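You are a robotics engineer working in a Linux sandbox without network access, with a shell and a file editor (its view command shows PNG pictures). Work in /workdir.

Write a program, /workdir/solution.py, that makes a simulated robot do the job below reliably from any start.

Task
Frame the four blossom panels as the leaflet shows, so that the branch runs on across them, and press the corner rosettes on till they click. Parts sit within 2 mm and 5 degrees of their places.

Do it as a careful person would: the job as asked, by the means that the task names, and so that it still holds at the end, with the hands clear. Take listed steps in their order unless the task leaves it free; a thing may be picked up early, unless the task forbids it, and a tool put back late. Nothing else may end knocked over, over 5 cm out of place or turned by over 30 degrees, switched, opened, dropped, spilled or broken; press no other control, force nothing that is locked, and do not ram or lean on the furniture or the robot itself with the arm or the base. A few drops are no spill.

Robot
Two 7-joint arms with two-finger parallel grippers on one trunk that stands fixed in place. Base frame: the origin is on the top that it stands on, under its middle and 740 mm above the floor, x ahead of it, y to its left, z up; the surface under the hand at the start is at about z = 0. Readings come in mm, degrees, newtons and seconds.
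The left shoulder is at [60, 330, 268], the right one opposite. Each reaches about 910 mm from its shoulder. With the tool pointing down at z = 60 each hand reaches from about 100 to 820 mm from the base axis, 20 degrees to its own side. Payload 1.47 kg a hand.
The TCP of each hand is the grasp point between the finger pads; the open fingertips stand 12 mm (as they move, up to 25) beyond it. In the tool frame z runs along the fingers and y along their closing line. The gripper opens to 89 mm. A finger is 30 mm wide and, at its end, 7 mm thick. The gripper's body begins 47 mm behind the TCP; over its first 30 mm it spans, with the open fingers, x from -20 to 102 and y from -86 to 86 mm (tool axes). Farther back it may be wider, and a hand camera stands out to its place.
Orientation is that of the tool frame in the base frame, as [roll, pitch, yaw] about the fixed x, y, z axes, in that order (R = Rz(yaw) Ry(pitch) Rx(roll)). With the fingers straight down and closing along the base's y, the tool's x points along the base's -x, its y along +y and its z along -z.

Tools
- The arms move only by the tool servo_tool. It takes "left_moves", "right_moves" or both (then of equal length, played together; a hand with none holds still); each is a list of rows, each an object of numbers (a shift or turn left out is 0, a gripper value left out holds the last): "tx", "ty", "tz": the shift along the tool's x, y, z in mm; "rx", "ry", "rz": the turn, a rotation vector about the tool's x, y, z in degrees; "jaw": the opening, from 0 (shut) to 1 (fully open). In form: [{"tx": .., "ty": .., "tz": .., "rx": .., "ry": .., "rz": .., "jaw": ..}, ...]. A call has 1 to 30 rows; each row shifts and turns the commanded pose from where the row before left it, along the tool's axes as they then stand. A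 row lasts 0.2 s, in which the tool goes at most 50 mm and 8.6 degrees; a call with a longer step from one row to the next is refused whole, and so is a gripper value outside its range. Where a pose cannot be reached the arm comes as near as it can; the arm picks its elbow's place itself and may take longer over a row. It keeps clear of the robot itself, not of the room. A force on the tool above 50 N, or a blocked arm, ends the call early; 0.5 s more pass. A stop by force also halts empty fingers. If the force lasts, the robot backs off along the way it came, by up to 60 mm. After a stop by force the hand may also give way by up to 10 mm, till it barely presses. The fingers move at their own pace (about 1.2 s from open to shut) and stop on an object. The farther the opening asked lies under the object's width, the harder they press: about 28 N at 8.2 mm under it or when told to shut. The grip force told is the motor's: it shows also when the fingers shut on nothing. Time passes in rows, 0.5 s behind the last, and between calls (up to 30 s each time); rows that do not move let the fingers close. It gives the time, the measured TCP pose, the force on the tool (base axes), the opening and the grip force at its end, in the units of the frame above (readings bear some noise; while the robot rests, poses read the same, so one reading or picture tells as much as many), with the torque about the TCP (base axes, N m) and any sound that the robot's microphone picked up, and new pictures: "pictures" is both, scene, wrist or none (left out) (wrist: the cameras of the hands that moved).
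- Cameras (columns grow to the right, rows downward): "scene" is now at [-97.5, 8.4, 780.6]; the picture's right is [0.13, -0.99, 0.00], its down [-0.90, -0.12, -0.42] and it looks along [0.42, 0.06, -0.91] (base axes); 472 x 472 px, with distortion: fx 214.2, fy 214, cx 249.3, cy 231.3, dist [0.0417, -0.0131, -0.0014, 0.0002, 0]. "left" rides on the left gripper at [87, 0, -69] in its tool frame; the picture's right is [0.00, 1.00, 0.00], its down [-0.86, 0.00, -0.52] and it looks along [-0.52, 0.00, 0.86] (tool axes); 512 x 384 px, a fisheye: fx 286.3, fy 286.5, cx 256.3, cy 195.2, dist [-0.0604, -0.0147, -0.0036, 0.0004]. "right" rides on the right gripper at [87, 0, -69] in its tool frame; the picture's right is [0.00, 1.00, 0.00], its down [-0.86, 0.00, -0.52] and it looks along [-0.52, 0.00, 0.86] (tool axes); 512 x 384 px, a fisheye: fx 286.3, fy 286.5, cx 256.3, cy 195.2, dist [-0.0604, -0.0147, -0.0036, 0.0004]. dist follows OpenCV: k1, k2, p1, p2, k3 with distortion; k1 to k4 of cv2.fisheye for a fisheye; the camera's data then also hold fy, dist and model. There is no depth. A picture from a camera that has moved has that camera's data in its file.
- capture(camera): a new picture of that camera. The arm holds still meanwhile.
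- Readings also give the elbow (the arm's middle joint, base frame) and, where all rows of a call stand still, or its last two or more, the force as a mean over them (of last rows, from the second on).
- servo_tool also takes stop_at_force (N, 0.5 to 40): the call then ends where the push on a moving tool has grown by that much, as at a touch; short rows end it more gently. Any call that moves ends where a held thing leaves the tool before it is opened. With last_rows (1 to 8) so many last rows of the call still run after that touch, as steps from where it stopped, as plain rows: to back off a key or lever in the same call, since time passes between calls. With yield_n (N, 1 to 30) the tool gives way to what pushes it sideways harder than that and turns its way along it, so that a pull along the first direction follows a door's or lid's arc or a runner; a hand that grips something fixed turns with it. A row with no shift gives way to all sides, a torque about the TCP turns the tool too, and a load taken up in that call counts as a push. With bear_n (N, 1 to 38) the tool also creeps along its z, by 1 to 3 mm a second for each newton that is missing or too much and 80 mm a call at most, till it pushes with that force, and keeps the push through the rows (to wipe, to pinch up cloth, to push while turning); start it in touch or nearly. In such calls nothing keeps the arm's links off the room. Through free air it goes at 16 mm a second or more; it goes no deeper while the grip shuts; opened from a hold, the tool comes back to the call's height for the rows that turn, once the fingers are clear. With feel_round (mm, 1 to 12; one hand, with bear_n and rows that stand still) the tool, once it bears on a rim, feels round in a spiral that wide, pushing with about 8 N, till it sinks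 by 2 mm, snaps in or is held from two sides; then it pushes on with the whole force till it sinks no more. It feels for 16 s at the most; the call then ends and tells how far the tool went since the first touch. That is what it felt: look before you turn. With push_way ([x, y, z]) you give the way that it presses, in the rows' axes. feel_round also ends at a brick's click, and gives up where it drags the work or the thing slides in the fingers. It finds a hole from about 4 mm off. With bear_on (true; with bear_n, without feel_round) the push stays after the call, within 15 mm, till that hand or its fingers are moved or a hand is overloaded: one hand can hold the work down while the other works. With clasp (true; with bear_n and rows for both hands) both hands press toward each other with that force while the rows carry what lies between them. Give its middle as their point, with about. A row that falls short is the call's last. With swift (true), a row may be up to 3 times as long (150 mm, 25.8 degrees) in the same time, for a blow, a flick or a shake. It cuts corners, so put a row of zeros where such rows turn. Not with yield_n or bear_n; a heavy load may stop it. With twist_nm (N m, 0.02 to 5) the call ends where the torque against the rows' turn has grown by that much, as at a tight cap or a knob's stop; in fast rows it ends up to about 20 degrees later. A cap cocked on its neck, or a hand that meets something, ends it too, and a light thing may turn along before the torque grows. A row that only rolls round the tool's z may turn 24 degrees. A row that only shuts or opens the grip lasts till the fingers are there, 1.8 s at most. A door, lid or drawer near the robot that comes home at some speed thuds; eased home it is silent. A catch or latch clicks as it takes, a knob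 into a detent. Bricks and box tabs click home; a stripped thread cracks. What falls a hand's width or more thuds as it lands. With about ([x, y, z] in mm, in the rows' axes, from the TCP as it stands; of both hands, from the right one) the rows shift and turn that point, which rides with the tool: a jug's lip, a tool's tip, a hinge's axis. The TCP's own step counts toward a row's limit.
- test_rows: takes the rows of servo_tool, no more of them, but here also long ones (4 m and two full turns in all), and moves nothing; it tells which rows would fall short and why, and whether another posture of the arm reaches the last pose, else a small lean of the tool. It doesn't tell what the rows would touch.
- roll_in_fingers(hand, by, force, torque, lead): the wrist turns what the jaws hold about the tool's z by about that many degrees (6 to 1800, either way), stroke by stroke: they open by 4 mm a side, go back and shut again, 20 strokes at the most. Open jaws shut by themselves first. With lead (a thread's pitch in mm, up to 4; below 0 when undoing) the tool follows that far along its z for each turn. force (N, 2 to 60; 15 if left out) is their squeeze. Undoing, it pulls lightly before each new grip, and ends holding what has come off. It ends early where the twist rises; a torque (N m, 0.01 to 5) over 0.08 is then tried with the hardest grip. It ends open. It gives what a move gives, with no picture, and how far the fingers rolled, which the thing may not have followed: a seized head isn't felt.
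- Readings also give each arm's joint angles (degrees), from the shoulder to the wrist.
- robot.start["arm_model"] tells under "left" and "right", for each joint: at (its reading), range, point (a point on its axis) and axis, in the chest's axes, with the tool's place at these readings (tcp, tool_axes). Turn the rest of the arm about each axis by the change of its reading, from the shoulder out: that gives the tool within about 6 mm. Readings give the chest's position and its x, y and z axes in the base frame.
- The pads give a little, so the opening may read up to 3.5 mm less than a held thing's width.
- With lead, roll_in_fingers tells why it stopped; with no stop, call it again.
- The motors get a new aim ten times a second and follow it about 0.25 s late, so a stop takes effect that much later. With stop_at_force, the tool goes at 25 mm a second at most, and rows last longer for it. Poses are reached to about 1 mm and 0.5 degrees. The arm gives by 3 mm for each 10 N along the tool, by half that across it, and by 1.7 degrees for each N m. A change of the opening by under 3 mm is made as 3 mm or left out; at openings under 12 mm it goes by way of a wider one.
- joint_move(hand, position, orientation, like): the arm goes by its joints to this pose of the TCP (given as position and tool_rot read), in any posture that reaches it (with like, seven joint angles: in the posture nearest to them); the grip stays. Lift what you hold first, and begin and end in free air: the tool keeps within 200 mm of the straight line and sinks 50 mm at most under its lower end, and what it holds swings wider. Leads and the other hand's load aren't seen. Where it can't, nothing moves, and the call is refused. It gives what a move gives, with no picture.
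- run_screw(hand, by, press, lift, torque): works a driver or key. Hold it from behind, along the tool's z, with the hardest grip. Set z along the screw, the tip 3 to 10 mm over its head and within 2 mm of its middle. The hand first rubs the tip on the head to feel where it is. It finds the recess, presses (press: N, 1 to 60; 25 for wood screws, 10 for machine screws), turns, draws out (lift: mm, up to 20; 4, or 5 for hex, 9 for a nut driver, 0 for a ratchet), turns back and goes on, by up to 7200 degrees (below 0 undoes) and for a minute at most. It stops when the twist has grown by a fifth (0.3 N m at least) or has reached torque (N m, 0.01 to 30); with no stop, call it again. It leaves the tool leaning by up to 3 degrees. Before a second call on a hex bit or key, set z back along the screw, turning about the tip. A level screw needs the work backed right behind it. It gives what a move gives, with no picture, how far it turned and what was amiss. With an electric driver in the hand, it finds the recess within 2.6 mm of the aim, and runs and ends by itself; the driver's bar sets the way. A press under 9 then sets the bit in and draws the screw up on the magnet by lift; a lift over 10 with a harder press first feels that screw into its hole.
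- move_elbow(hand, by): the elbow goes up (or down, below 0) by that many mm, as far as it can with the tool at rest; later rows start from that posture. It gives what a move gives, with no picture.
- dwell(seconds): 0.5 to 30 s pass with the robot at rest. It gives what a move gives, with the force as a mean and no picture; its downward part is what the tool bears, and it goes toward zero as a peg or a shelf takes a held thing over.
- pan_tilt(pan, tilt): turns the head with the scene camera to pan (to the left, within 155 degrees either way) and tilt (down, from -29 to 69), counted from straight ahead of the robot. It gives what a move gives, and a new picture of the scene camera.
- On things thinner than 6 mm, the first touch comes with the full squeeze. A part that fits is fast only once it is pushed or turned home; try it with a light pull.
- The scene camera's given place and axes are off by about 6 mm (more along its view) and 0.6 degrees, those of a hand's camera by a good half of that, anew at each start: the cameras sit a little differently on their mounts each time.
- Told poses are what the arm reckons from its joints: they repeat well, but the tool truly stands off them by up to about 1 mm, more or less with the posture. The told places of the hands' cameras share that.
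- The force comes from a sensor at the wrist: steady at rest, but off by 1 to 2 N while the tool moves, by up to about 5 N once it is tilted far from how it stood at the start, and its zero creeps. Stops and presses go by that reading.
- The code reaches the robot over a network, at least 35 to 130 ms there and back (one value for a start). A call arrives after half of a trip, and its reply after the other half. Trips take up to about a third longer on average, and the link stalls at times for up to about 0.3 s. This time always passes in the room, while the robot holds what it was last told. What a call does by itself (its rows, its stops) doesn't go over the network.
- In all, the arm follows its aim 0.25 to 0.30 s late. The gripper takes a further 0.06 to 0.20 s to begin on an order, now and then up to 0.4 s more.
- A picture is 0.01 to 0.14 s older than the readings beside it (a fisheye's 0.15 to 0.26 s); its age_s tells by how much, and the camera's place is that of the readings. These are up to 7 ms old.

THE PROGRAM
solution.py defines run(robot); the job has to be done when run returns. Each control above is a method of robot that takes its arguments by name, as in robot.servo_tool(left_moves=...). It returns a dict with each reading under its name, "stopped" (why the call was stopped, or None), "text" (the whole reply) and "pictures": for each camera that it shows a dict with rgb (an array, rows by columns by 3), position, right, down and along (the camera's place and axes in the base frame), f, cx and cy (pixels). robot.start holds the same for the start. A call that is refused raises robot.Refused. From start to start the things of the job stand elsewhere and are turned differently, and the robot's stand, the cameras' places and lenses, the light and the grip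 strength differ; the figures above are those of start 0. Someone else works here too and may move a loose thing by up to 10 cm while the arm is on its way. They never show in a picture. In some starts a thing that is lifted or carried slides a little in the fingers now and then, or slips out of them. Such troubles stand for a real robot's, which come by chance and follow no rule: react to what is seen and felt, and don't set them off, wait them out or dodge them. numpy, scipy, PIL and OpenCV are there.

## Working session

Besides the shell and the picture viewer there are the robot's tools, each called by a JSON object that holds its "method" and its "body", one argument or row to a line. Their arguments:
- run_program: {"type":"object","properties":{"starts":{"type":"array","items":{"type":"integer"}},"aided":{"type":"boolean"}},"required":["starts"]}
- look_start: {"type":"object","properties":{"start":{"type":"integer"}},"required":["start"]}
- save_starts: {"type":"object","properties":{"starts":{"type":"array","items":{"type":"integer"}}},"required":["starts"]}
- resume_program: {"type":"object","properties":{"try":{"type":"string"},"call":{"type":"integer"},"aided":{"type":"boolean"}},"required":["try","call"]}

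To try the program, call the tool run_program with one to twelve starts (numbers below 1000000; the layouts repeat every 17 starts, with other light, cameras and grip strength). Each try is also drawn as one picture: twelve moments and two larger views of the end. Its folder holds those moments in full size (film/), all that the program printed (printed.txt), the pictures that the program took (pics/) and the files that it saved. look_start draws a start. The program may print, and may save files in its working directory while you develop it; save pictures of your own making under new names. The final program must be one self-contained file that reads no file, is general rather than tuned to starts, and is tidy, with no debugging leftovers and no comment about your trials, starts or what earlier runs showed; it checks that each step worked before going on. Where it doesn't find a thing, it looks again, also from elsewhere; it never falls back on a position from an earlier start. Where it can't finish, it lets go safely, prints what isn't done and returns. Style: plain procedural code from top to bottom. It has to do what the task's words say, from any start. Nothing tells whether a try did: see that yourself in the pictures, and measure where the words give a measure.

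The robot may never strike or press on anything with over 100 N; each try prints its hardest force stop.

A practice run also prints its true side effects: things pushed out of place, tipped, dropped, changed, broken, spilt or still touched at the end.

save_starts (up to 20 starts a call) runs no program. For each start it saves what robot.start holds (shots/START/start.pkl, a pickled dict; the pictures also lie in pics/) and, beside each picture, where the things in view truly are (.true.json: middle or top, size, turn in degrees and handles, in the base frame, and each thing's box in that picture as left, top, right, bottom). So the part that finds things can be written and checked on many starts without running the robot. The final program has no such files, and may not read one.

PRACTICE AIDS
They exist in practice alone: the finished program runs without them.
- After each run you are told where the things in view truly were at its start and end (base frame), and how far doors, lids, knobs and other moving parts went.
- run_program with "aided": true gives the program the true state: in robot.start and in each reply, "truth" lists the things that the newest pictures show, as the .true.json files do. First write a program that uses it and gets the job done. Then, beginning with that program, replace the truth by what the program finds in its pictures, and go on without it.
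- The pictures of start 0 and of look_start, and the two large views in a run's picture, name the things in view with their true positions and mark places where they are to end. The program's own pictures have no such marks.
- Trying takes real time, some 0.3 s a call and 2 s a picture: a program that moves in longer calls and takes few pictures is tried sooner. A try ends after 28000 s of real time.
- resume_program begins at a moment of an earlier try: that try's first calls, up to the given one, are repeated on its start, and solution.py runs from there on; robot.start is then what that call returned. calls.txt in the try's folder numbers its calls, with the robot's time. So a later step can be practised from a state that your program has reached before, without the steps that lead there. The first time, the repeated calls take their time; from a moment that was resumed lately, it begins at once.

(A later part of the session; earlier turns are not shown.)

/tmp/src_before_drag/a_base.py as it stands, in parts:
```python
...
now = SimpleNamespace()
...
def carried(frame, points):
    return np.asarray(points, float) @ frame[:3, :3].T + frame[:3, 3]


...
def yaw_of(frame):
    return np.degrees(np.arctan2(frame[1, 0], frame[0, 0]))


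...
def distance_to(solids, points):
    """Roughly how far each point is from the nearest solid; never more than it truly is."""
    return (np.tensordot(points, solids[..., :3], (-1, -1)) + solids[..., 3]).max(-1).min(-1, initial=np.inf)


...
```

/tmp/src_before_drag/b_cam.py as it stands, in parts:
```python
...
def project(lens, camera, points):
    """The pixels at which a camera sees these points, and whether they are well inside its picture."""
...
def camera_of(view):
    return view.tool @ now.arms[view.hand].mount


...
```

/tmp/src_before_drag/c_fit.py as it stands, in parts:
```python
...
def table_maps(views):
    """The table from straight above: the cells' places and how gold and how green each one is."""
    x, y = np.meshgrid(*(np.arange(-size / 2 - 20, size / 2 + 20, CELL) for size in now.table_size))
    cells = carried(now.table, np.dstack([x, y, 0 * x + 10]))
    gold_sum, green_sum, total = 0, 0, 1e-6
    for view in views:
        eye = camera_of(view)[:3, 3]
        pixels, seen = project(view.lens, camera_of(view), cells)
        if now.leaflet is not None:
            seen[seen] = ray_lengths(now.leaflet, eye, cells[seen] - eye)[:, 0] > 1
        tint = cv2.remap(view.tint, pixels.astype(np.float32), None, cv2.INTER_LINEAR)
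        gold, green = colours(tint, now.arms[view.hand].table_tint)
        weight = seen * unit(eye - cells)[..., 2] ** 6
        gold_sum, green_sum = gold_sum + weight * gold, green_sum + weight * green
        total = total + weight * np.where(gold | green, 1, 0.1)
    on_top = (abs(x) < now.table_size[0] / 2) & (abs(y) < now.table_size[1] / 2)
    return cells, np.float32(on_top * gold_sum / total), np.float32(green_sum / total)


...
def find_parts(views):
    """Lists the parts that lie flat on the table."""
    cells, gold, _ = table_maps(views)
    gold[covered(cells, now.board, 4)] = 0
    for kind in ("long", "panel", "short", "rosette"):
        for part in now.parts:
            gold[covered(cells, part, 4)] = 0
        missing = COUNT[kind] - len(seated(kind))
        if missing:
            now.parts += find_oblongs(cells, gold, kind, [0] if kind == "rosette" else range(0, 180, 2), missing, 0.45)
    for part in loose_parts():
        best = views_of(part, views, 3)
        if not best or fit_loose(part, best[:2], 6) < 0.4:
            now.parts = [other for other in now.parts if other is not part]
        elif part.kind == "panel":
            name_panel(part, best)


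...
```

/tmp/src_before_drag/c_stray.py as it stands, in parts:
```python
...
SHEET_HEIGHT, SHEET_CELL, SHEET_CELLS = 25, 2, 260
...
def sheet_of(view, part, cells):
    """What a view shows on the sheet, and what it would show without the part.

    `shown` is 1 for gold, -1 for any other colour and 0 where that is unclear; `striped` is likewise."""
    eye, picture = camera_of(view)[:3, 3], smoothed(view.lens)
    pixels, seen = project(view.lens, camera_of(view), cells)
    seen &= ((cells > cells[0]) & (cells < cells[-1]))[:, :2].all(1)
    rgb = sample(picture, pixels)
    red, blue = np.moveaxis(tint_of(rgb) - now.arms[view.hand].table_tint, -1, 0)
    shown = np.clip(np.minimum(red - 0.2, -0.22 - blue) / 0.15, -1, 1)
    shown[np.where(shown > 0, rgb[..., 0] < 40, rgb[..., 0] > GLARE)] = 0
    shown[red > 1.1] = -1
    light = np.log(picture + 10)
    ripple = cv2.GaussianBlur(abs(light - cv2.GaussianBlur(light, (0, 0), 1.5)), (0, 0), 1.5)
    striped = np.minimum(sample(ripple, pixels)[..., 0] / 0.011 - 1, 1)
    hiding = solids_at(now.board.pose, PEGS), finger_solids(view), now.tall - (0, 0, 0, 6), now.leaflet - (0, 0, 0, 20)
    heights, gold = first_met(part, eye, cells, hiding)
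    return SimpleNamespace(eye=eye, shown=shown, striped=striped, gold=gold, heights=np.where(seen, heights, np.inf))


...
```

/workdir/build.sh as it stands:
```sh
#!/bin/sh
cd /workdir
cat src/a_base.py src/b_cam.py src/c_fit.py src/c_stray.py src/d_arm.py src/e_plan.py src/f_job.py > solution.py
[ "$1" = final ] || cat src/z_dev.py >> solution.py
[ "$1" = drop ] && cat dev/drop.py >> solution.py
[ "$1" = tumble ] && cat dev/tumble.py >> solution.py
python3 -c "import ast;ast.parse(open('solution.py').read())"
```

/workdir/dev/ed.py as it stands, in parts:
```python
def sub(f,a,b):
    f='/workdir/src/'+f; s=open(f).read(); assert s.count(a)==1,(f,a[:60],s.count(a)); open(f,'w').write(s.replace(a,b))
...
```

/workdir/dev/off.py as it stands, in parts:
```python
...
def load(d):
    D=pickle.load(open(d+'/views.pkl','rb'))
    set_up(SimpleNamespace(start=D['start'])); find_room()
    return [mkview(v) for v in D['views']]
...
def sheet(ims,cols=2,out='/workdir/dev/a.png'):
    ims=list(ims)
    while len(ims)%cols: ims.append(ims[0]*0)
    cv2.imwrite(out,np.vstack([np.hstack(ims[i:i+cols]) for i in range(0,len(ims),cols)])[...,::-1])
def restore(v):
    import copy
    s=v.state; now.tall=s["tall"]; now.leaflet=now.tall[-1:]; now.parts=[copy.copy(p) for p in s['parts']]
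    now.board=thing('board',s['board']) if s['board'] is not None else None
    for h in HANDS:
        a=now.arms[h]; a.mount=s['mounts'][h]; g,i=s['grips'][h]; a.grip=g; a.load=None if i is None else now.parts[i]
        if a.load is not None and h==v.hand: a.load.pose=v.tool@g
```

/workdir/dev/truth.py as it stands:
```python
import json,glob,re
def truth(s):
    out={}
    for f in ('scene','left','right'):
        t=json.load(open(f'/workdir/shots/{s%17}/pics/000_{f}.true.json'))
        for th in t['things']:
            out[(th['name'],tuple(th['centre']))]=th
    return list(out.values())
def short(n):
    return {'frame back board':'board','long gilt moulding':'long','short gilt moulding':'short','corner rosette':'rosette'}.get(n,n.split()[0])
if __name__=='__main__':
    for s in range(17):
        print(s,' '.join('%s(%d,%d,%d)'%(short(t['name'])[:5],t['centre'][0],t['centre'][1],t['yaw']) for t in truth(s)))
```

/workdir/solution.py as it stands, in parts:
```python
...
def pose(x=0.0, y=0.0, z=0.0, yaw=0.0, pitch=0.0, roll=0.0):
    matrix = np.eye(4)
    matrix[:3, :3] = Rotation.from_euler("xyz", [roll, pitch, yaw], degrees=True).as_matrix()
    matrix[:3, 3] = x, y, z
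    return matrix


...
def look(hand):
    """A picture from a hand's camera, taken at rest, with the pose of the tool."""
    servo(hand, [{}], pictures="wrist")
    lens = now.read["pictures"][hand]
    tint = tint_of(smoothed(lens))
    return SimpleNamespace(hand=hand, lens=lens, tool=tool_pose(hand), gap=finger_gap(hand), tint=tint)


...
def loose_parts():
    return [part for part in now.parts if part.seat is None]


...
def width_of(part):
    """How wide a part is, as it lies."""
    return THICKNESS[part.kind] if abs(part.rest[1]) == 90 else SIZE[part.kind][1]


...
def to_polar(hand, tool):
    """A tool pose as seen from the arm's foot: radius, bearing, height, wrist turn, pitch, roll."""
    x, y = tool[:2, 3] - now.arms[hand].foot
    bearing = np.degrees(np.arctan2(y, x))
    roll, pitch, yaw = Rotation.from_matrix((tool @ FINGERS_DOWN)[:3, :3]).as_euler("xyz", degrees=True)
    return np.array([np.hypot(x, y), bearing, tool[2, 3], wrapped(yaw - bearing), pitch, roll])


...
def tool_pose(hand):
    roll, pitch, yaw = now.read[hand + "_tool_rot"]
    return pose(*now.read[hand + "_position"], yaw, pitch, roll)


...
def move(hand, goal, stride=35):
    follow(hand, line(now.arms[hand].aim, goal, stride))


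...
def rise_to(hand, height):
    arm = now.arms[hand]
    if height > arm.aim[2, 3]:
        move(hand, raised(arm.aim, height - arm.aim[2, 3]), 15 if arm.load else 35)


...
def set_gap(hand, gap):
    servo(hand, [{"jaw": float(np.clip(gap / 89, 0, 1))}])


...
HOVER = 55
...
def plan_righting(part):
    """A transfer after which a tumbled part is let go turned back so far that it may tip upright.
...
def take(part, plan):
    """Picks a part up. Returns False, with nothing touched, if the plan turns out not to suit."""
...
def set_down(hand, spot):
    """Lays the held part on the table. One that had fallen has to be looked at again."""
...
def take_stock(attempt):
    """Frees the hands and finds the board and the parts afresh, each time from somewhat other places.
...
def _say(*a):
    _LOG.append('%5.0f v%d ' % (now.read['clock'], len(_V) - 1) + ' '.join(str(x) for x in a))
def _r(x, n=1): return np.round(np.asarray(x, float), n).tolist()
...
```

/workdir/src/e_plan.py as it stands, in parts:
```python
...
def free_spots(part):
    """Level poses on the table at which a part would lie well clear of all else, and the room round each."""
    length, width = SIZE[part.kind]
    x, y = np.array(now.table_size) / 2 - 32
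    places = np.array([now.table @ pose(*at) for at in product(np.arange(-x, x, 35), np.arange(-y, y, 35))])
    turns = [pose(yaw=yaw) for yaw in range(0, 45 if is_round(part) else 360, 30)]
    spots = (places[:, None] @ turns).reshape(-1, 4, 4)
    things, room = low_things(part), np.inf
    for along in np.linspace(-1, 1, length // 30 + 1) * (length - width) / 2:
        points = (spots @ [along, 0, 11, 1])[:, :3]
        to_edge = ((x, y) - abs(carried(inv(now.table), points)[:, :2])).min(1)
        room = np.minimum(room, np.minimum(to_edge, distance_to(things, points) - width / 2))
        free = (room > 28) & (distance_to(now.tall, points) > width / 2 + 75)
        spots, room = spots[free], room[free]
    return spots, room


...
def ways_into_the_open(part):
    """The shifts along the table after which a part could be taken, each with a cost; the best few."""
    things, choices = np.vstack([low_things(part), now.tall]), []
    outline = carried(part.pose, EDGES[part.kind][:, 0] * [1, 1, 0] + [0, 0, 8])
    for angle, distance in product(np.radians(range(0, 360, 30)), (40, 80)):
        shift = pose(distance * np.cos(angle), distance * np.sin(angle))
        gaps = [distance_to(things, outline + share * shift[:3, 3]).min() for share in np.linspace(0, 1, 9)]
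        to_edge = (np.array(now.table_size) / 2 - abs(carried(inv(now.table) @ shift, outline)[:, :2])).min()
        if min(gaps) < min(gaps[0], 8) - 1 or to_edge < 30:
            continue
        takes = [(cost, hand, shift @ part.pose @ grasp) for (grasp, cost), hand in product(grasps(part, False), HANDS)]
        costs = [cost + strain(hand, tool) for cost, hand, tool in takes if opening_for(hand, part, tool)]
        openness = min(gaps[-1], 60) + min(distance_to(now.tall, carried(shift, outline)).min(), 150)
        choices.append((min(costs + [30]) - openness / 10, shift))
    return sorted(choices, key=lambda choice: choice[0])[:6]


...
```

```bash
cd /workdir && echo "== 110"; awk '/DROPPED short/{f=1} f' runs/057_start110/log.txt | grep -E "STRAY|LOCATE|GOLD|TROUBLE|lower|parts|grip|fit short" | cut -c1-230 | head -36; echo "== 117";  awk '/DROPPED rosette/{f=1} f' runs/057_start117/log.txt | grep -E "STRAY|LOCATE|GOLD|TROUBLE|parts|DONE" | cut -c1-230 | head -36
```

```text
== 110
 1734 v181 TROUBLE DROPPED short
 1784 v187 LOCATE short 1.01 (0, 180) [263.4, 140.0, 1.6] [-0.7, -0.6, 165.2] 6
 1784 v187 STRAY PLAN short (3.9, 'right', 'gap', 39, 'grasp', [-14.0, -0.0, 36.0], 'pick', [514.0, 65.0, 38.0, -80.0, 1.0, 1.0], 'put', [630.0, 73.0, 32.0, -12.0, 0.0, 57.0])
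 1823 v187   lower 40.0 False [276.7, 136.5, 36.7] F [0.6, 0.3, 0.4] 
 1824 v187   grip right
 1837 v187   lower 27.0 False [246.4, 271.9, 30.3] F [-0.8, -0.6, 2.7] 
 1885 v191 LOCATE short 1.03 (0, 90) [210.6, 277.0, 1.5] [-5.3, 0.1, 59.9] 4
 1885 v191 STRAY PLAN short (7.3, 'left', 'gap', 35, 'grasp', [70.0, 0.0, 42.0], 'pick', [183.0, 3.0, 43.0, 54.0, 24.0, -6.0], 'put', [287.0, -22.0, 36.0, 3.0, 15.0, -53.0])
 1912 v191   lower 40.0 False [243.4, 339.8, 44.7] F [0.0, -0.3, -0.7] 
 1913 v191   grip left
 1925 v191   lower 27.0 True [327.8, 224.7, 38.4] F [0.5, -0.7, 0.5] 
 1987 v197 LOCATE short 0.92 (0, 180) [257.0, 187.8, 0.7] [-0.2, 0.1, 1.0] 6
 1987 v197 STRAY PLAN short (4.0, 'right', 'gap', 39, 'grasp', [14.0, 0.0, 36.0], 'pick', [560.0, 68.0, 37.0, -67.0, 0.0, -0.0], 'put', [474.0, -9.0, 32.0, 69.0, 0.0, -57.0])
 2028 v197   lower 40.0 False [271.3, 188.0, 36.5] F [0.0, 0.4, 0.6] 
 2029 v197   grip right
 2030 v197 TROUBLE stopped in row 5 (right hand): the held thing left the tool; the commanded pose is now the measured one
 2084 v203 LOCATE short 0.94 (0, 180) [255.9, 190.0, 0.9] [-0.4, 0.2, 1.1] 6
 2084 v203 STRAY PLAN short (4.1, 'left', 'gap', 39, 'grasp', [14.0, 0.0, 36.0], 'pick', [252.0, -34.0, 37.0, 35.0, 0.0, -0.0], 'put', [192.0, -25.0, 32.0, -94.0, 0.0, -57.0])
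 2118 v203   lower 40.0 False [270.2, 190.4, 36.9] F [-0.4, 0.2, -0.6] 
 2120 v203   grip left
 2133 v203   lower 27.0 True [234.2, 247.2, 31.0] F [0.5, 0.0, -0.2] 
 2178 v207 LOCATE short 0.95 (0, 90) [210.1, 277.4, 0.9] [-1.7, 0.1, 60.3] 4
 2203 v207 STRAY PLAN short (7.0, 'left', 'gap', 35, 'grasp', [27.0, 0.0, 42.0], 'pick', [165.0, -10.0, 43.0, 69.0, 32.0, -2.0], 'put', [233.0, -9.0, 37.0, -76.0, 20.0, -55.0])
 2217 v207   lower 40.0 False [223.4, 301.0, 41.8] F [-0.1, 0.0, -1.2] 
 2219 v207   grip left
 2233 v207   lower 27.0 True [290.0, 292.6, 36.3] F [-0.7, -0.1, -0.1] 
 2284 v212 LOCATE short 0.8 (0, 180) [243.8, 298.6, 1.4] [0.2, 0.5, 122.0] 5
 2284 v212 STRAY PLAN short (4.6, 'right', 'gap', 39, 'grasp', [-27.0, 0.0, 36.0], 'pick', [638.0, 72.0, 38.0, -130.0, -0.0, -0.0], 'put', [602.0, 65.0, 32.0, -64.0, 0.0, 57.0])
 2317 v212   lower 40.0 False [258.5, 276.2, 36.5] F [-0.2, -0.6, 0.7] 
 2318 v212   grip right
 2330 v212   lower 27.0 False [319.7, 214.6, 30.3] F [1.6, -0.2, 3.1] 
 2391 v218 LOCATE short 0.94 (0, 180) [293.7, 249.8, 1.2] [-0.1, 0.4, -0.1] 6
 2391 v218 STRAY PLAN short (4.1, 'left', 'gap', 39, 'grasp', [14.0, 0.0, 36.0], 'pick', [261.0, -18.0, 37.0, 18.0, 0.0, -0.0], 'put', [187.0, -12.0, 32.0, -78.0, 0.0, -57.0])
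 2426 v218   lower 40.0 False [307.6, 249.6, 37.0] F [0.3, 0.3, -0.3] 
 2428 v218   grip left
 2440 v218   lower 27.0 True [243.4, 291.2, 31.0] F [0.8, -0.2, 0.2] 
== 117
 2467 v239 TROUBLE DROPPED rosette
 2516 v245 LOCATE rosette 0.32 (90, 0) [371.7, -64.3, 23.3] [0.0, 0.0, 28.2] 6
 2543 v245 STRAY PLAN rosette (6.9, 'left', 'gap', 32, 'grasp', [0.0, 0.0, 33.0], 'pick', [503.0, -52.0, 56.0, 80.0, 12.0, -0.0], 'put', [729.0, -63.0, 29.0, 32.0, -44.0, -0.0])
 2621 v250 LOCATE rosette 0.62 (0, 0) [405.5, -321.9, 0.5] [-0.1, 0.1, -87.8] 5
 2689 v260 parts [('rosette', 530.0, -232.0, 0.0, -77), ('rosette', 478.0, -194.0, -0.0, -82), ('rosette', 129.0, -18.0, -0.0, -79), ('rosette', 406.0, -322.0, -0.0, -93)]
 2752 v267 DONE rosette
 2781 v270 TROUBLE DROPPED rosette
 2829 v276 LOCATE rosette 0.09 (160, 0) [415.5, -100.0, 25.2] [0.0, 0.0, 18.4] 6
 2899 v286 GOLD False
 2958 v296 parts [('rosette', 529.0, -233.0, 0.0, -86), ('rosette', 479.0, -194.0, -0.0, -96)]
 2958 v296 STRAY PLAN rosette None
 2972 v296 STRAY PLAN rosette (7.6, 'right', 'gap', 32, 'grasp', [-8.0, -0.0, 33.0], 'pick', [419.0, 34.0, 58.0, 119.0, 12.0, 0.0], 'put', [430.0, -10.0, 33.0, -51.0, 12.0, -0.0])
 2995 v296 TROUBLE the fingers missed the rosette
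 3050 v302 LOCATE rosette 0.08 (160, 0) [415.3, -100.5, 25.4] [0.0, 0.0, -6.6] 6
 3115 v312 GOLD False
 3176 v322 parts [('rosette', 529.0, -232.0, -0.0, -106), ('rosette', 478.0, -193.0, -0.0, -81)]
 3176 v322 STRAY PLAN rosette None
 3190 v322 STRAY PLAN rosette (7.6, 'right', 'gap', 32, 'grasp', [9.0, -0.0, 33.0], 'pick', [416.0, 34.0, 59.0, -40.0, -15.0, -0.0], 'put', [419.0, -8.0, 33.0, -52.0, -15.0, -0.0])
 3214 v322 TROUBLE the fingers missed the rosette
 3264 v328 LOCATE rosette 0.09 (160, 0) [420.8, -98.9, 28.5] [0.0, 0.0, 27.9] 6
 3334 v338 GOLD False
 3388 v348 parts [('rosette', 529.0, -232.0, 0.0, -70), ('rosette', 478.0, -194.0, -0.0, -86)]
 3399 v348 STRAY PLAN rosette (16.5, 'right', 'gap', 39, 'grasp', [16.0, -0.0, 29.0], 'pick', [418.0, 34.0, 57.0, -51.0, -67.0, -0.0], 'put', [340.0, 7.0, 32.0, -7.0, 32.0, -0.0])
 3487 v354 LOCATE rosette 0.72 (160, 0) [391.6, -290.3, 0.0] [0.0, 0.0, -180.0] 6
 3513 v354 STRAY PLAN rosette (13.3, 'right', 'gap', 39, 'grasp', [16.0, -0.0, 26.0], 'pick', [332.0, 4.0, 26.0, 86.0, -67.0, -0.0], 'put', [336.0, 8.0, 32.0, 21.0, 32.0, -0.0])
 3603 v360 LOCATE rosette 0.52 (90, 0) [376.1, -290.6, 0.0] [0.0, 0.0, -133.2] 6
 3628 v360 STRAY PLAN rosette (3.3, 'right', 'gap', 39, 'grasp', [0.0, 0.0, 30.0], 'pick', [318.0, 7.0, 30.0, -140.0, 12.0, -0.0], 'put', [312.0, 10.0, 28.0, -70.0, -44.0, -0.0])
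 3709 v366 LOCATE rosette 0.67 (0, 0) [373.7, -287.8, 1.4] [-0.3, -0.1, 120.1] 6
 3774 v376 parts [('rosette', 529.0, -232.0, -0.0, -72), ('rosette', 374.0, -287.0, 0.0, -76), ('rosette', 478.0, -194.0, -0.0, -82)]
 3832 v383 DONE rosette
 3922 v390 DONE rosette
 3965 v393 TROUBLE DROPPED rosette
 4015 v399 LOCATE rosette 0.4 (90, 0) [322.1, -68.6, 12.7] [0.0, 0.0, -84.2] 6
 4015 v399 STRAY PLAN rosette None
 4015 v399 STRAY PLAN rosette None
 4015 v399 TROUBLE no rosette found that a hand can take
```

```bash
cd /workdir && export PYTHONPATH=dev:$PYTHONPATH OMP_NUM_THREADS=1 && ./build.sh && cat dev/loc.py | head -60; sed -n 1,90p src/b_cam.py
```

```text
# usage: loc.py GLOB : re-runs locate on saved cases and compares with the truth
from off import *
def case(f):
    D=pickle.load(open(f,'rb')); set_up(SimpleNamespace(start=D['start'])); find_room()
    views=[mkview(v) for v in D['views']]; restore(views[-1]); p=strays()[0]
    fit(now.board,views,BOARD_NEARBY,12); known=[q for q in now.parts if q is not p]
    T={tuple(t['centre']):t for v in views for t in v.read.get('truth',[]) if short(t['name'])==p.name}
    T=[t for t in T.values() if all(norm(np.array(t['centre'][:2])-q.pose[:2,3])>7 or q.name!=p.name for q in known)]
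    return p,views,min(T,key=lambda t:norm(np.array(t['centre'][:2])-p.pose[:2,3])) if T else None
if __name__=='__main__':
  for f in sorted(f for g in sys.argv[1:] for f in glob.glob('dev/cases/%s*'%g)):
    p,views,t=case(f); p.rest=(0,0); t0=time.time(); ok=locate(p,p.pose,views,55,0.015); P=p.pose@pose(z=THICKNESS[p.kind]/2)@pose(0,0,0,0,*p.rest); c=carried(P,[0,0,{'rosette':2,'panel':1.4}.get(p.kind,0)])
    tilt=np.degrees(np.arccos(P[2,2]))
    s='%s %s %s %.0fs'%(f[10:-4],'ok' if ok else 'NO',round(ok,2),time.time()-t0)
    s+=' %s %s'%(p.rest,np.r_[c,yaw_of(p.pose)].round())
    if t: s+=' err %s tilt %.0f true %s z0 %.0f %s'%((c-t['centre']).round(),tilt,t['tilt'],t['foot_top_z'][0],'<<<' if abs(tilt-t['tilt'])>45 else '')
    print(s,getattr(now,'dbg2',''),flush=True)


# ---------------------------------------------------------------- cameras

CAMERA_MOUNT = pose(87, 0, -69, yaw=90, roll=-31.17)
# From this much green on, a pixel is too bright to show its colour.
GLARE = 240


def project(lens, camera, points):
    """The pixels at which a camera sees these points, and whether they are well inside its picture."""
    local = (points - camera[:3, 3]) @ camera[:3, :3]
    sideways = norm(local[..., :2], axis=-1) + 1e-9
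    angle = np.arctan2(sideways, local[..., 2])
    if lens["model"] == "fisheye":
        radius = angle * np.polyval([*lens["dist"][3::-1], 1], angle ** 2)
    else:
        slope = np.tan(np.minimum(angle, 1.0))
        radius = slope * np.polyval([lens["dist"][4], lens["dist"][1], lens["dist"][0], 1], slope ** 2)
    pixels = local[..., :2] * (radius / sideways)[..., None] * [lens["f"], lens["fy"]] + [lens["cx"], lens["cy"]]
    size = np.array(lens["rgb"].shape[1::-1])
    return pixels, (angle < 0.98) & (pixels > 4).all(-1) & (pixels < size - 5).all(-1)


def sample(image, pixels):
    """An image's channels at these pixels."""
    at = [pixels[..., 1], pixels[..., 0]]
    channels = np.moveaxis(image, 2, 0)
    return np.stack([map_coordinates(channel, at, float, order=1, mode="nearest") for channel in channels], -1)


def tint_of(rgb):
    """Red and blue against green, as logarithms: a shadow leaves them much as they are."""
    logs = np.log(rgb + 6)
    return logs[..., [0, 2]] - logs[..., [1]]


def smoothed(lens):
    return cv2.GaussianBlur(lens["rgb"].astype(np.float32), (0, 0), 0.7)


def told_pose(lens):
    """A camera's pose as it comes with the picture."""
    camera = np.eye(4)
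    camera[:3] = np.transpose([lens[key] for key in ("right", "down", "along", "position")])
    return camera


def table_tint(lens):
    """The table's tint in this camera: whatever the colour cast, it is the least red large thing before the robot."""
    x, y = np.meshgrid(np.arange(0, 600, 4.0), np.arange(-330, 330, 4.0))
    pixels, seen = project(lens, told_pose(lens), np.dstack([x, y, 0 * x]))
    rgb = sample(smoothed(lens), pixels[seen])
    tints = tint_of(rgb[rgb[:, 1] > np.median(rgb[:, 1]) / 3])
    tint = np.median(tints[tints[:, 0] <= np.quantile(tints[:, 0], 0.2)], axis=0)
    for _ in range(3):
        misses = abs(tints - tint).max(1)
        tint = np.median(tints[misses < misses.min() + 0.14], axis=0)
    return tint


def colours(tint, table):
    """Which pixels are gold and which are the table's green."""
    red, blue = np.moveaxis(tint - table, -1, 0)
    return (red > 0.2) & (blue < -0.22), (abs(red) < 0.14) & (abs(blue) < 0.2)


def look(hand):
    """A picture from a hand's camera, taken at rest, with the pose of the tool."""
    servo(hand, [{}], pictures="wrist")
    lens = now.read["pictures"][hand]
    tint = tint_of(smoothed(lens))
    return SimpleNamespace(hand=hand, lens=lens, tool=tool_pose(hand), gap=finger_gap(hand), tint=tint)


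def camera_of(view):
    return view.tool @ now.arms[view.hand].mount


def find_table(lens):
    """The table's top in a picture of the scene camera: its pose (y toward the wall) and size."""
    x, y = np.meshgrid(np.arange(-700, 1300, 5.0), np.arange(-1300, 1300, 5.0))
    pixels, seen = project(lens, told_pose(lens), np.dstack([x, y, 0 * x]))
    green = colours(tint_of(smoothed(lens)), table_tint(lens))[1]
    top = cv2.remap(green.astype(np.uint8), pixels.astype(np.float32), None, cv2.INTER_NEAREST) & seen
    count, labels, stats, _ = cv2.connectedComponentsWithStats(cv2.morphologyEx(top, cv2.MORPH_OPEN, np.ones((5, 5))))
    top = np.isin(labels, [i for i in range(1, count) if stats[i, cv2.CC_STAT_AREA] > 400])
    centre, size, yaw = cv2.minAreaRect(np.c_[x[top], y[top]].astype(np.float32))
    yaw = (yaw + 90 * (size[0] < size[1])) % 180 - 180
    return pose(*centre, yaw=yaw), (max(size), min(size))
```

```bash
cd /workdir && export PYTHONPATH=dev:$PYTHONPATH OMP_NUM_THREADS=1 && sed -n 30,80p dev/off.py; cat > /tmp/m.py <<'EOF'
from off import *
ims=[]
for d,a,b in (('runs/057_start103',235,245),('runs/057_start124',288,298)):
    V=load(d); vs=V[a:b]; restore(vs[-1])
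    cells,gold,green=table_maps(vs)
    print(now.table[:2,3],yaw_of(now.table),now.table_size)
    ims.append(np.uint8(255*np.dstack([0*gold,green*.5+gold*.8,gold])))
    del V
w=max(i.shape[1] for i in ims)
cv2.imwrite('/tmp/maps.png',np.vstack([np.pad(i,((0,4),(0,w-i.shape[1]),(0,0))) for i in ims]))
EOF
python3 /tmp/m.py
```

```text
def overlay(view,items,reach=2,sc=2,fingers=False):
    im=cv2.resize(np.clip(view.lens['rgb']*1.3,0,255).astype(np.uint8),None,fx=sc,fy=sc,interpolation=cv2.INTER_CUBIC)
    if fingers:
        x,y=np.meshgrid(np.arange(-1.5,1.5,.01),np.arange(-1,1,.01)); C=camera_of(view); r=np.dstack([x,y,0*x+1]).reshape(-1,3)@C[:3,:3].T
        hit=ray_lengths(finger_solids(view),C[:3,3],r).min(1)<1e9
        for u in project(view.lens,C,C[:3,3]+r[hit])[0]: cv2.circle(im,tuple(((u+.5)*sc-.5).round().astype(int)),0,(0,160,255),-1)
    for it in items:
        m=edge_marks(view,it,reach); u0=m.pixels-m.shift[:,None]*m.normal
        for u,f,s in zip(u0,m.found,m.shift):
            cv2.circle(im,tuple((((u+.5)*sc-.5)*8).round().astype(int)),10,(0,255,255) if f and abs(s)<1.3 else (255,0,255),-1,cv2.LINE_AA,3)
    return im[::-1,::-1]
def sheet(ims,cols=2,out='/workdir/dev/a.png'):
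    ims=list(ims)
    while len(ims)%cols: ims.append(ims[0]*0)
    cv2.imwrite(out,np.vstack([np.hstack(ims[i:i+cols]) for i in range(0,len(ims),cols)])[...,::-1])
def restore(v):
    import copy
    s=v.state; now.tall=s["tall"]; now.leaflet=now.tall[-1:]; now.parts=[copy.copy(p) for p in s['parts']]
    now.board=thing('board',s['board']) if s['board'] is not None else None
    for h in HANDS:
        a=now.arms[h]; a.mount=s['mounts'][h]; g,i=s['grips'][h]; a.grip=g; a.load=None if i is None else now.parts[i]
        if a.load is not None and h==v.hand: a.load.pose=v.tool@g
[317.5 157.5] -89.99999999999999 (1304.999755859375, 814.9998779296875)
[353.69 110.08] -89.72716501355171 (1291.342529296875, 807.8004150390625)
```

View /tmp/maps.png

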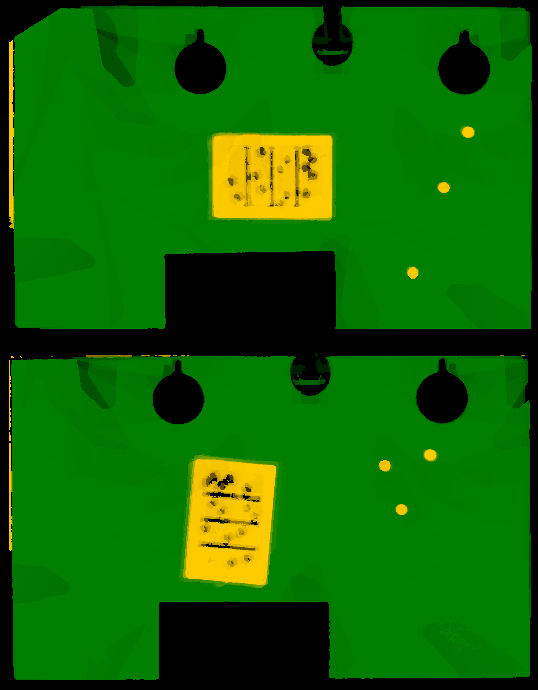

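```bash
cd /workdir && export PYTHONPATH=dev:$PYTHONPATH OMP_NUM_THREADS=1 && python3 - <<'EOF'
from ed import *
s=open('src/b_cam.py').read().rstrip('\n')+'''


def inside_edge(points):
    """How far points are inside the table's edge."""
    return (np.array(now.table_size) / 2 - abs(carried(inv(now.table), points)[..., :2])).min(-1)
'''
open('src/b_cam.py','w').write(s)
sub('c_fit.py','''    on_top = (abs(x) < now.table_size[0] / 2) & (abs(y) < now.table_size[1] / 2)
    return cells, np.float32(on_top * gold_sum / total), np.float32(green_sum / total)''','''    return cells, np.float32((inside_edge(cells) > 0) * gold_sum / total), np.float32(green_sum / total)''')
sub('c_stray.py','''    seen &= ((cells > cells[0]) & (cells < cells[-1]))[:, :2].all(1)
''','''    seen &= ((cells > cells[0]) & (cells < cells[-1]))[:, :2].all(1)
    seen &= inside_edge(eye + (cells - eye) * eye[2] / (eye[2] - SHEET_HEIGHT)) > 25
''')
sub('c_stray.py','''    cells, gold, _ = table_maps(views)
    for other in''','''    cells, gold, _ = table_maps(views)
    gold[inside_edge(cells) < 30] = 0
    for other in''')
sub('e_plan.py','''        to_edge = ((x, y) - abs(carried(inv(now.table), points)[:, :2])).min(1)
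        room = np.minimum(room, np.minimum(to_edge, distance_to(things, points) - width / 2))''','''        room = np.minimum(room, np.minimum(inside_edge(points) - 32, distance_to(things, points) - width / 2))''')
sub('e_plan.py','''        to_edge = (np.array(now.table_size) / 2 - abs(carried(inv(now.table) @ shift, outline)[:, :2])).min()
        if min(gaps) < min(gaps[0], 8) - 1 or to_edge < 30:''','''        if min(gaps) < min(gaps[0], 8) - 1 or inside_edge(carried(shift, outline)).min() < 30:''')
EOF
./build.sh; awk '/DROPPED short/{f=1} f' runs/057_start110/log.txt | grep -E "STRAY|LOCATE|GOLD|TROUBLE|parts" | cut -c1-200 | sed -n 16,50p
cat > /tmp/m.py <<'EOF'
from off import *
V=load('runs/057_start110')
ims=[]
for a,b in ((188,192),(204,208)):
    for v in V[a:b]:
        restore(v); c=project(v.lens,camera_of(v),np.array([210.,277,12]))[0].astype(int)
        im=np.clip(v.lens['rgb']*1.3,0,255).astype(np.uint8)
        im=cv2.getRectSubPix(im,(240,200),(float(c[0]),float(c[1])))
        ims.append(cv2.resize(im,None,fx=1.6,fy=1.6,interpolation=cv2.INTER_CUBIC))
sheet(ims,4)
EOF
python3 /tmp/m.py
```

```text
 2391 v218 STRAY PLAN short (4.1, 'left', 'gap', 39, 'grasp', [14.0, 0.0, 36.0], 'pick', [261.0, -18.0, 37.0, 18.0, 0.0, -0.0], 'put', [187.0, -12.0, 32.0, -78.0, 0.0, -57.0])
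 2471 v221 LOCATE short 0.65 (0, 0) [228.5, 306.9, 1.0] [-2.1, -0.0, -88.8] 3
 2539 v231 parts [('short', 325.0, 454.0, -0.0, -44), ('short', 228.0, 304.0, -0.0, -89), ('rosette', 484.0, -172.0, 1.0, -85), ('rosette', 391.0, -382.0, -0.0, -85), ('rosette', 232.0, -414.0, 0.0, -
 2628 v238 TROUBLE the short is not where it was
 2691 v248 parts [('short', 232.0, 304.0, 0.0, -89), ('rosette', 485.0, -172.0, 0.0, -75), ('rosette', 392.0, -384.0, 0.0, -96), ('rosette', 232.0, -414.0, 0.0, -69), ('rosette', 188.0, -215.0, 0.0, -
 2720 v249 TROUBLE the short is not where it was
 2779 v259 parts [('short', 232.0, 304.0, 0.0, -90), ('rosette', 391.0, -382.0, 0.0, -84), ('rosette', 187.0, -215.0, 0.0, -86), ('rosette', 485.0, -173.0, -0.0, -91), ('rosette', 232.0, -414.0, 0.0, 
 2805 v260 TROUBLE the short is not where it was
 2857 v270 parts [('short', 231.0, 304.0, 1.0, -89), ('rosette', 391.0, -382.0, -0.0, -83), ('rosette', 484.0, -172.0, 0.0, -83), ('rosette', 188.0, -215.0, -0.0, -70), ('rosette', 232.0, -414.0, 0.0,
 2882 v271 TROUBLE the short is not where it was
 2937 v280 parts [('short', 232.0, 304.0, 0.0, -89), ('rosette', 484.0, -172.0, 1.0, -87), ('rosette', 391.0, -384.0, -0.0, -92), ('rosette', 188.0, -215.0, 0.0, -87), ('rosette', 232.0, -415.0, 0.0, 
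 2970 v281 TROUBLE the short is not where it was
 3032 v291 parts [('short', 232.0, 305.0, 1.0, -90), ('rosette', 391.0, -382.0, 0.0, -79), ('rosette', 485.0, -171.0, -0.0, -93), ('rosette', 188.0, -215.0, 0.0, -97), ('rosette', 232.0, -414.0, 0.0, 
 3058 v292 TROUBLE the short is not where it was
 3113 v302 parts [('short', 228.0, 304.0, -1.0, -89), ('rosette', 484.0, -172.0, 0.0, -81), ('rosette', 188.0, -215.0, -0.0, -111), ('rosette', 392.0, -382.0, -0.0, -84), ('rosette', 233.0, -415.0, 0.
 3135 v303 TROUBLE the short is not where it was
 3189 v313 parts [('short', 232.0, 303.0, 1.0, -90), ('rosette', 485.0, -172.0, 0.0, -81), ('rosette', 391.0, -384.0, 0.0, -78), ('rosette', 232.0, -415.0, -0.0, -73), ('rosette', 188.0, -215.0, 0.0, 
 3213 v314 TROUBLE the short is not where it was
 3266 v324 parts [('short', 232.0, 306.0, 1.0, -90), ('rosette', 391.0, -383.0, 0.0, -77), ('rosette', 188.0, -216.0, -0.0, -86), ('rosette', 485.0, -172.0, -0.0, -96), ('rosette', 233.0, -413.0, 0.0,
 3294 v325 TROUBLE the short is not where it was
 3342 v335 parts [('short', 228.0, 304.0, -1.0, -89), ('rosette', 484.0, -171.0, 0.0, -89), ('rosette', 391.0, -382.0, -0.0, -89), ('rosette', 232.0, -414.0, 0.0, -78), ('rosette', 187.0, -215.0, -0.0
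 3372 v336 TROUBLE the short is not where it was
 3434 v346 parts [('short', 232.0, 303.0, 1.0, -89), ('rosette', 484.0, -172.0, 0.0, -80), ('rosette', 391.0, -384.0, 0.0, -80), ('rosette', 232.0, -414.0, -0.0, -90), ('rosette', 188.0, -215.0, 0.0, 
 3456 v347 TROUBLE the short is not where it was
 3510 v357 parts [('short', 230.0, 302.0, -0.0, -89), ('rosette', 391.0, -382.0, -0.0, -82), ('rosette', 188.0, -215.0, -0.0, -93), ('rosette', 485.0, -171.0, -0.0, -96), ('rosette', 232.0, -414.0, 0.
 3547 v358 TROUBLE the fingers missed the short
 3582 v361 LOCATE short 0.65 (0, 0) [231.3, 305.5, 0.7] [-1.1, -0.0, -89.7] 3
 3649 v371 parts [('short', 232.0, 304.0, -0.0, -88), ('rosette', 484.0, -172.0, 0.0, -85), ('rosette', 391.0, -382.0, -0.0, -91), ('rosette', 233.0, -415.0, 0.0, -79), ('rosette', 188.0, -216.0, 0.0,
 3674 v372 TROUBLE the short is not where it was
 3728 v382 parts [('short', 235.0, 303.0, 0.0, -89), ('rosette', 486.0, -172.0, 0.0, -81), ('rosette', 391.0, -384.0, 0.0, -91), ('rosette', 188.0, -216.0, -0.0, -72), ('rosette', 232.0, -415.0, 0.0, 
 3751 v383 TROUBLE the short is not where it was
 3802 v393 parts [('short', 235.0, 306.0, 1.0, -90), ('rosette', 391.0, -382.0, 0.0, -81), ('rosette', 485.0, -171.0, 0.0, -98), ('rosette', 188.0, -215.0, -0.0, -92), ('rosette', 232.0, -415.0, 0.0, 
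 3833 v394 TROUBLE the short is not where it was
 3883 v404 parts [('short', 233.0, 303.0, -0.0, -88), ('rosette', 484.0, -171.0, 0.0, -83), ('rosette', 187.0, -215.0, 0.0, -73), ('rosette', 391.0, -382.0, -0.0, -89), ('rosette', 232.0, -414.0, 0.0,
 3912 v405 TROUBLE the short is not where it was
```

View /workdir/dev/a.png

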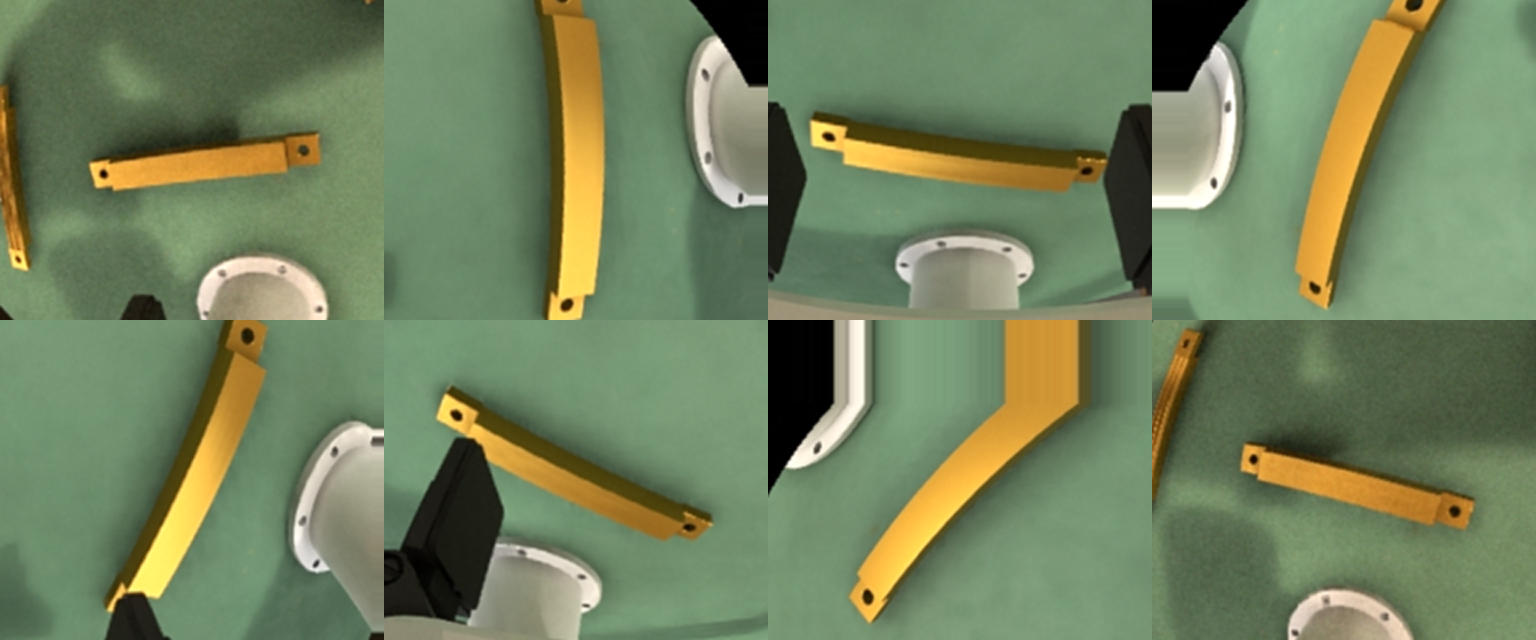

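```bash
cd /workdir && cat dev/tumble.py; for f in runs/0[3-5]*/log.txt; do if grep -qE "LOCATE (long|short) [0-9.]+ \(0, (90|-90|180)" $f; then echo $f; grep -E "LOCATE (long|short)|STRAY PLAN (long|short)" $f | sed -E "s/.*LOCATE (long|short) ([0-9.]+) (\([^)]*\)).*/\1 \3/; s/.*STRAY PLAN.*'put', \[[^,]*,[^,]*,[^,]*,[^,]*, ([^,]*), ([^]]*)\].*/ >\2/; s/.*None/ none/" | tr '\n' ' '; echo; fi; done; ls dev/cases | sed -E 's/_.*//' | sort | uniq -c
```

```text
_adv, _trials, _st = advance, [('short', 0), ('long', 0), ('panel', 0), ('short', 1), ('long', 1)], {'wrong': 0}
MOST_STEPS, MOST_TROUBLES = 44, 8
def advance(kind):
    if not strays():
        if not _trials:
            raise SystemError('enough')
        k, _st['wrong'] = _trials.pop(0)
        rs = sorted((p for p in loose_parts() if p.kind == k), key=lambda p: norm(p.pose[:2, 3] - (400, 0)))
        part = rs[0]
        part.rest, part.fallen, part.astray = (180, 0) if k == 'panel' else (0, 180), True, True
        _say('=== TUMBLE', k, _st['wrong'])
    elif _st['wrong']:
        part = strays()[0]
        if abs(part.rest[1]) == 90:
            _st['wrong'] = 0
            part.pose = part.pose @ pose(yaw=180); _say('=== WRONG WAY')
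    _adv(strays()[0].kind)
_wrap('locate', lambda *a: _say('  truth tilts', [(t['name'][:5], t['centre'], t['tilt']) for v in _V[::-1][:3] for t in v['read'].get('truth', []) if t['tilt'] > 5][:1]))
runs/035_start180/log.txt
 >-57.0 short (0, 90)  >50.0 short (0, 0)  none  none long (0, 0)  >57.0 short (0, 90)  >50.0 short (0, 90)  >50.0 short (0, 0)  none  none long (0, 0) 
runs/036_start181/log.txt
 >-57.0 short (0, 0)  >-57.0 long (0, 0)  >-58.0 short (0, 90)  >-50.0 short (0, 90)  >50.0 short (0, 0)  >-57.0 long (0, 0) 
runs/036_start183/log.txt
 >-57.0 short (0, 0)  >-57.0 long (0, 0)  >-58.0 short (0, 90)  >-50.0 short (0, 180)  >57.0 short (0, 180)  >58.0 short (0, 90)  >53.0 short (0, 0)  >-57.0 long (0, 0) 
runs/036_start188/log.txt
 >-57.0 short (0, 0)  >-57.0 long (0, 0)  >-57.0 short (0, -90)  >-50.0 short (0, 180)  >57.0 short (0, 0)  >-57.0 long (0, 0) 
runs/049_start221/log.txt
short (0, -90)  >50.0 short (0, 0) 
runs/057_start103/log.txt
long (0, 0)  >-0.0 long (0, 0) long (0, -90)  >-50.0 long (0, 0) short (0, 0)  >-0.0 short (0, 0) short (0, 0) 
runs/057_start110/log.txt
long (0, 0)  >-0.0 long (0, 0) long (0, 0)  >-0.0 long (0, 0) short (0, 180)  >57.0 short (0, 90)  >-53.0 short (0, 180)  >-57.0 short (0, 180)  >-57.0 short (0, 90)  >-55.0 short (0, 180)  >57.0 short (0, 180)  >-57.0 short (0, 0) short (0, 0) 
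runs/057_start117/log.txt
long (0, 90)  >-50.0 long (0, 0) long (0, 0)  >-0.0 long (0, 0) short (0, 0)  >-0.0 short (0, 0) short (0, -90)  >50.0 short (0, 0) 
runs/057_start124/log.txt
long (0, 0)  >-0.0 long (0, 0) long (0, 180)  >57.0 long (0, 180)  >57.0 long (0, 180)  >57.0 long (0, 180)  >-57.0 long (0, 180)  >57.0 long (0, 180)  >-57.0 long (0, 90)  >50.0 long (0, 90)  >-50.0 long (0, 0) short (0, 0)  >-0.0 short (0, 0) short (0, 0)  >-0.0 short (0, 0) 
     27 long
     31 panel
     78 rosette
     22 short
```

```bash
cd /workdir && cat > dev/tip.py <<'EOF'
_trials = [('short', 0), ('long', 0), ('short', 0), ('long', 0)]
MOST_STEPS, MOST_TROUBLES = 44, 8
def _tilt(tag, hand, kind):
    v = look(hand); c = tool_pose(hand)[:3, 3]
    ts = sorted((t for t in now.read.get('truth', []) if kind in t['name']), key=lambda t: norm(np.array(t['centre']) - c))
    _say('TILT', tag, ts and (ts[0]['centre'], ts[0]['tilt'], ts[0].get('foot_top_z')), 'tool', _r(to_polar(hand, tool_pose(hand))), 'gap', v.gap, now.read[hand + '_ft_force'])
def let_go(hand, extra):
    arm = now.arms[hand]
    part, arm.load = arm.load, None
    part.pose = tool_pose(hand) @ arm.grip
    _tilt('down', hand, part.kind)
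    set_gap(hand, width_of(part) + extra); _tilt('open', hand, part.kind)
    for i in range(3):
        move(hand, arm.aim @ pose(z=-10), 10); _tilt('back%d' % i, hand, part.kind)
    rise_to(hand, arm.aim[2, 3] + HOVER + 10); _tilt('up', hand, part.kind)
    part.astray = part.fallen = False
def advance(kind):
    if not _trials: raise SystemError('enough')
    k, _ = _trials.pop(0)
    part = sorted((p for p in loose_parts() if p.kind == k), key=lambda p: norm(p.pose[:2, 3] - (400, 0)))[0]
    part.rest, part.fallen, part.astray = (0, 180), True, True
    plan = plan_righting(part)
    if plan and take(part, plan): set_down(plan.hand, plan.target)
    part.astray = False
    take_stock(0)
EOF
./build.sh && cat dev/tip.py >> solution.py
```

```text
(no output)
```

{"method": "run_program", "body": {
  "starts": [8],
  "aided": true
}}

```text
start 8: the program ran to its end; ended at 573 s after 374 calls; force stops 0; side effects: none; picture: runs/058_start8/film.png
truly, at the start (base frame, mm): frame back board middle [338.0, -43.0, 20.0], turned -88.0 degrees; white blossom panel middle [513.0, -287.0, 9.0], turned 85.0 degrees; pink blossom panel middle [109.0, -14.0, 9.0], turned 158.0 degrees; red blossom panel middle [499.0, -426.0, 9.0], turned -105.0 degrees; blue blossom panel middle [301.0, -265.0, 9.0], turned 102.0 degrees; long gilt moulding middle [286.0, 207.0, 10.0], turned -1.0 degrees; short gilt moulding middle [352.0, 317.0, 10.0], turned 1.0 degrees; long gilt moulding middle [310.0, 260.0, 10.0], turned 179.0 degrees; short gilt moulding middle [325.0, 455.0, 10.0], turned 136.0 degrees; corner rosette middle [392.0, -383.0, 8.0], turned -94.0 degrees; corner rosette middle [189.0, -214.0, 8.0], turned 127.0 degrees; corner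 rosette middle [485.0, -172.0, 8.0], turned 25.0 degrees; corner rosette middle [233.0, -416.0, 8.0], turned 162.0 degrees; leaflet middle [621.0, 118.0, 133.0], turned -90.0 degrees
truly, at the end (base frame, mm): frame back board middle [338.0, -43.0, 20.0], turned -88.0 degrees; white blossom panel middle [513.0, -287.0, 9.0], turned 85.0 degrees; pink blossom panel middle [109.0, -14.0, 9.0], turned 158.0 degrees; red blossom panel middle [499.0, -426.0, 9.0], turned -105.0 degrees; blue blossom panel middle [301.0, -265.0, 9.0], turned 102.0 degrees; long gilt moulding middle [143.0, -512.0, 10.0], turned 180.0 degrees; short gilt moulding middle [495.0, 480.0, 10.0], turned -31.0 degrees; long gilt moulding middle [289.0, 201.0, 10.0], turned -180.0 degrees; short gilt moulding middle [249.0, 447.0, 10.0], turned 150.0 degrees; corner rosette middle [392.0, -383.0, 8.0], turned -94.0 degrees; corner rosette middle [189.0, -214.0, 8.0], turned 127.0 degrees; corner rosette middle [485.0, -172.0, 8.0], turned 25.0 degrees; corner rosette middle [233.0, -416.0, 8.0], turned 162.0 degrees
Traceback (most recent call last):
  File "solution.py", line 1953, in run
    try: _run(robot)
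         ~~~~^^^^^^^
  File "solution.py", line 1881, in run
    advance(unfinished()[0])
    ~~~~~~~^^^^^^^^^^^^^^^^^
  File "solution.py", line 1975, in advance
    if not _trials: raise SystemError('enough')
                    ^^^^^^^^^^^^^^^^^^^^^^^^^^^
SystemError: enough

  573 v79 END cpu 52 {'panel': 0, 'long': 0, 'short': 0, 'rosette': 0}
```

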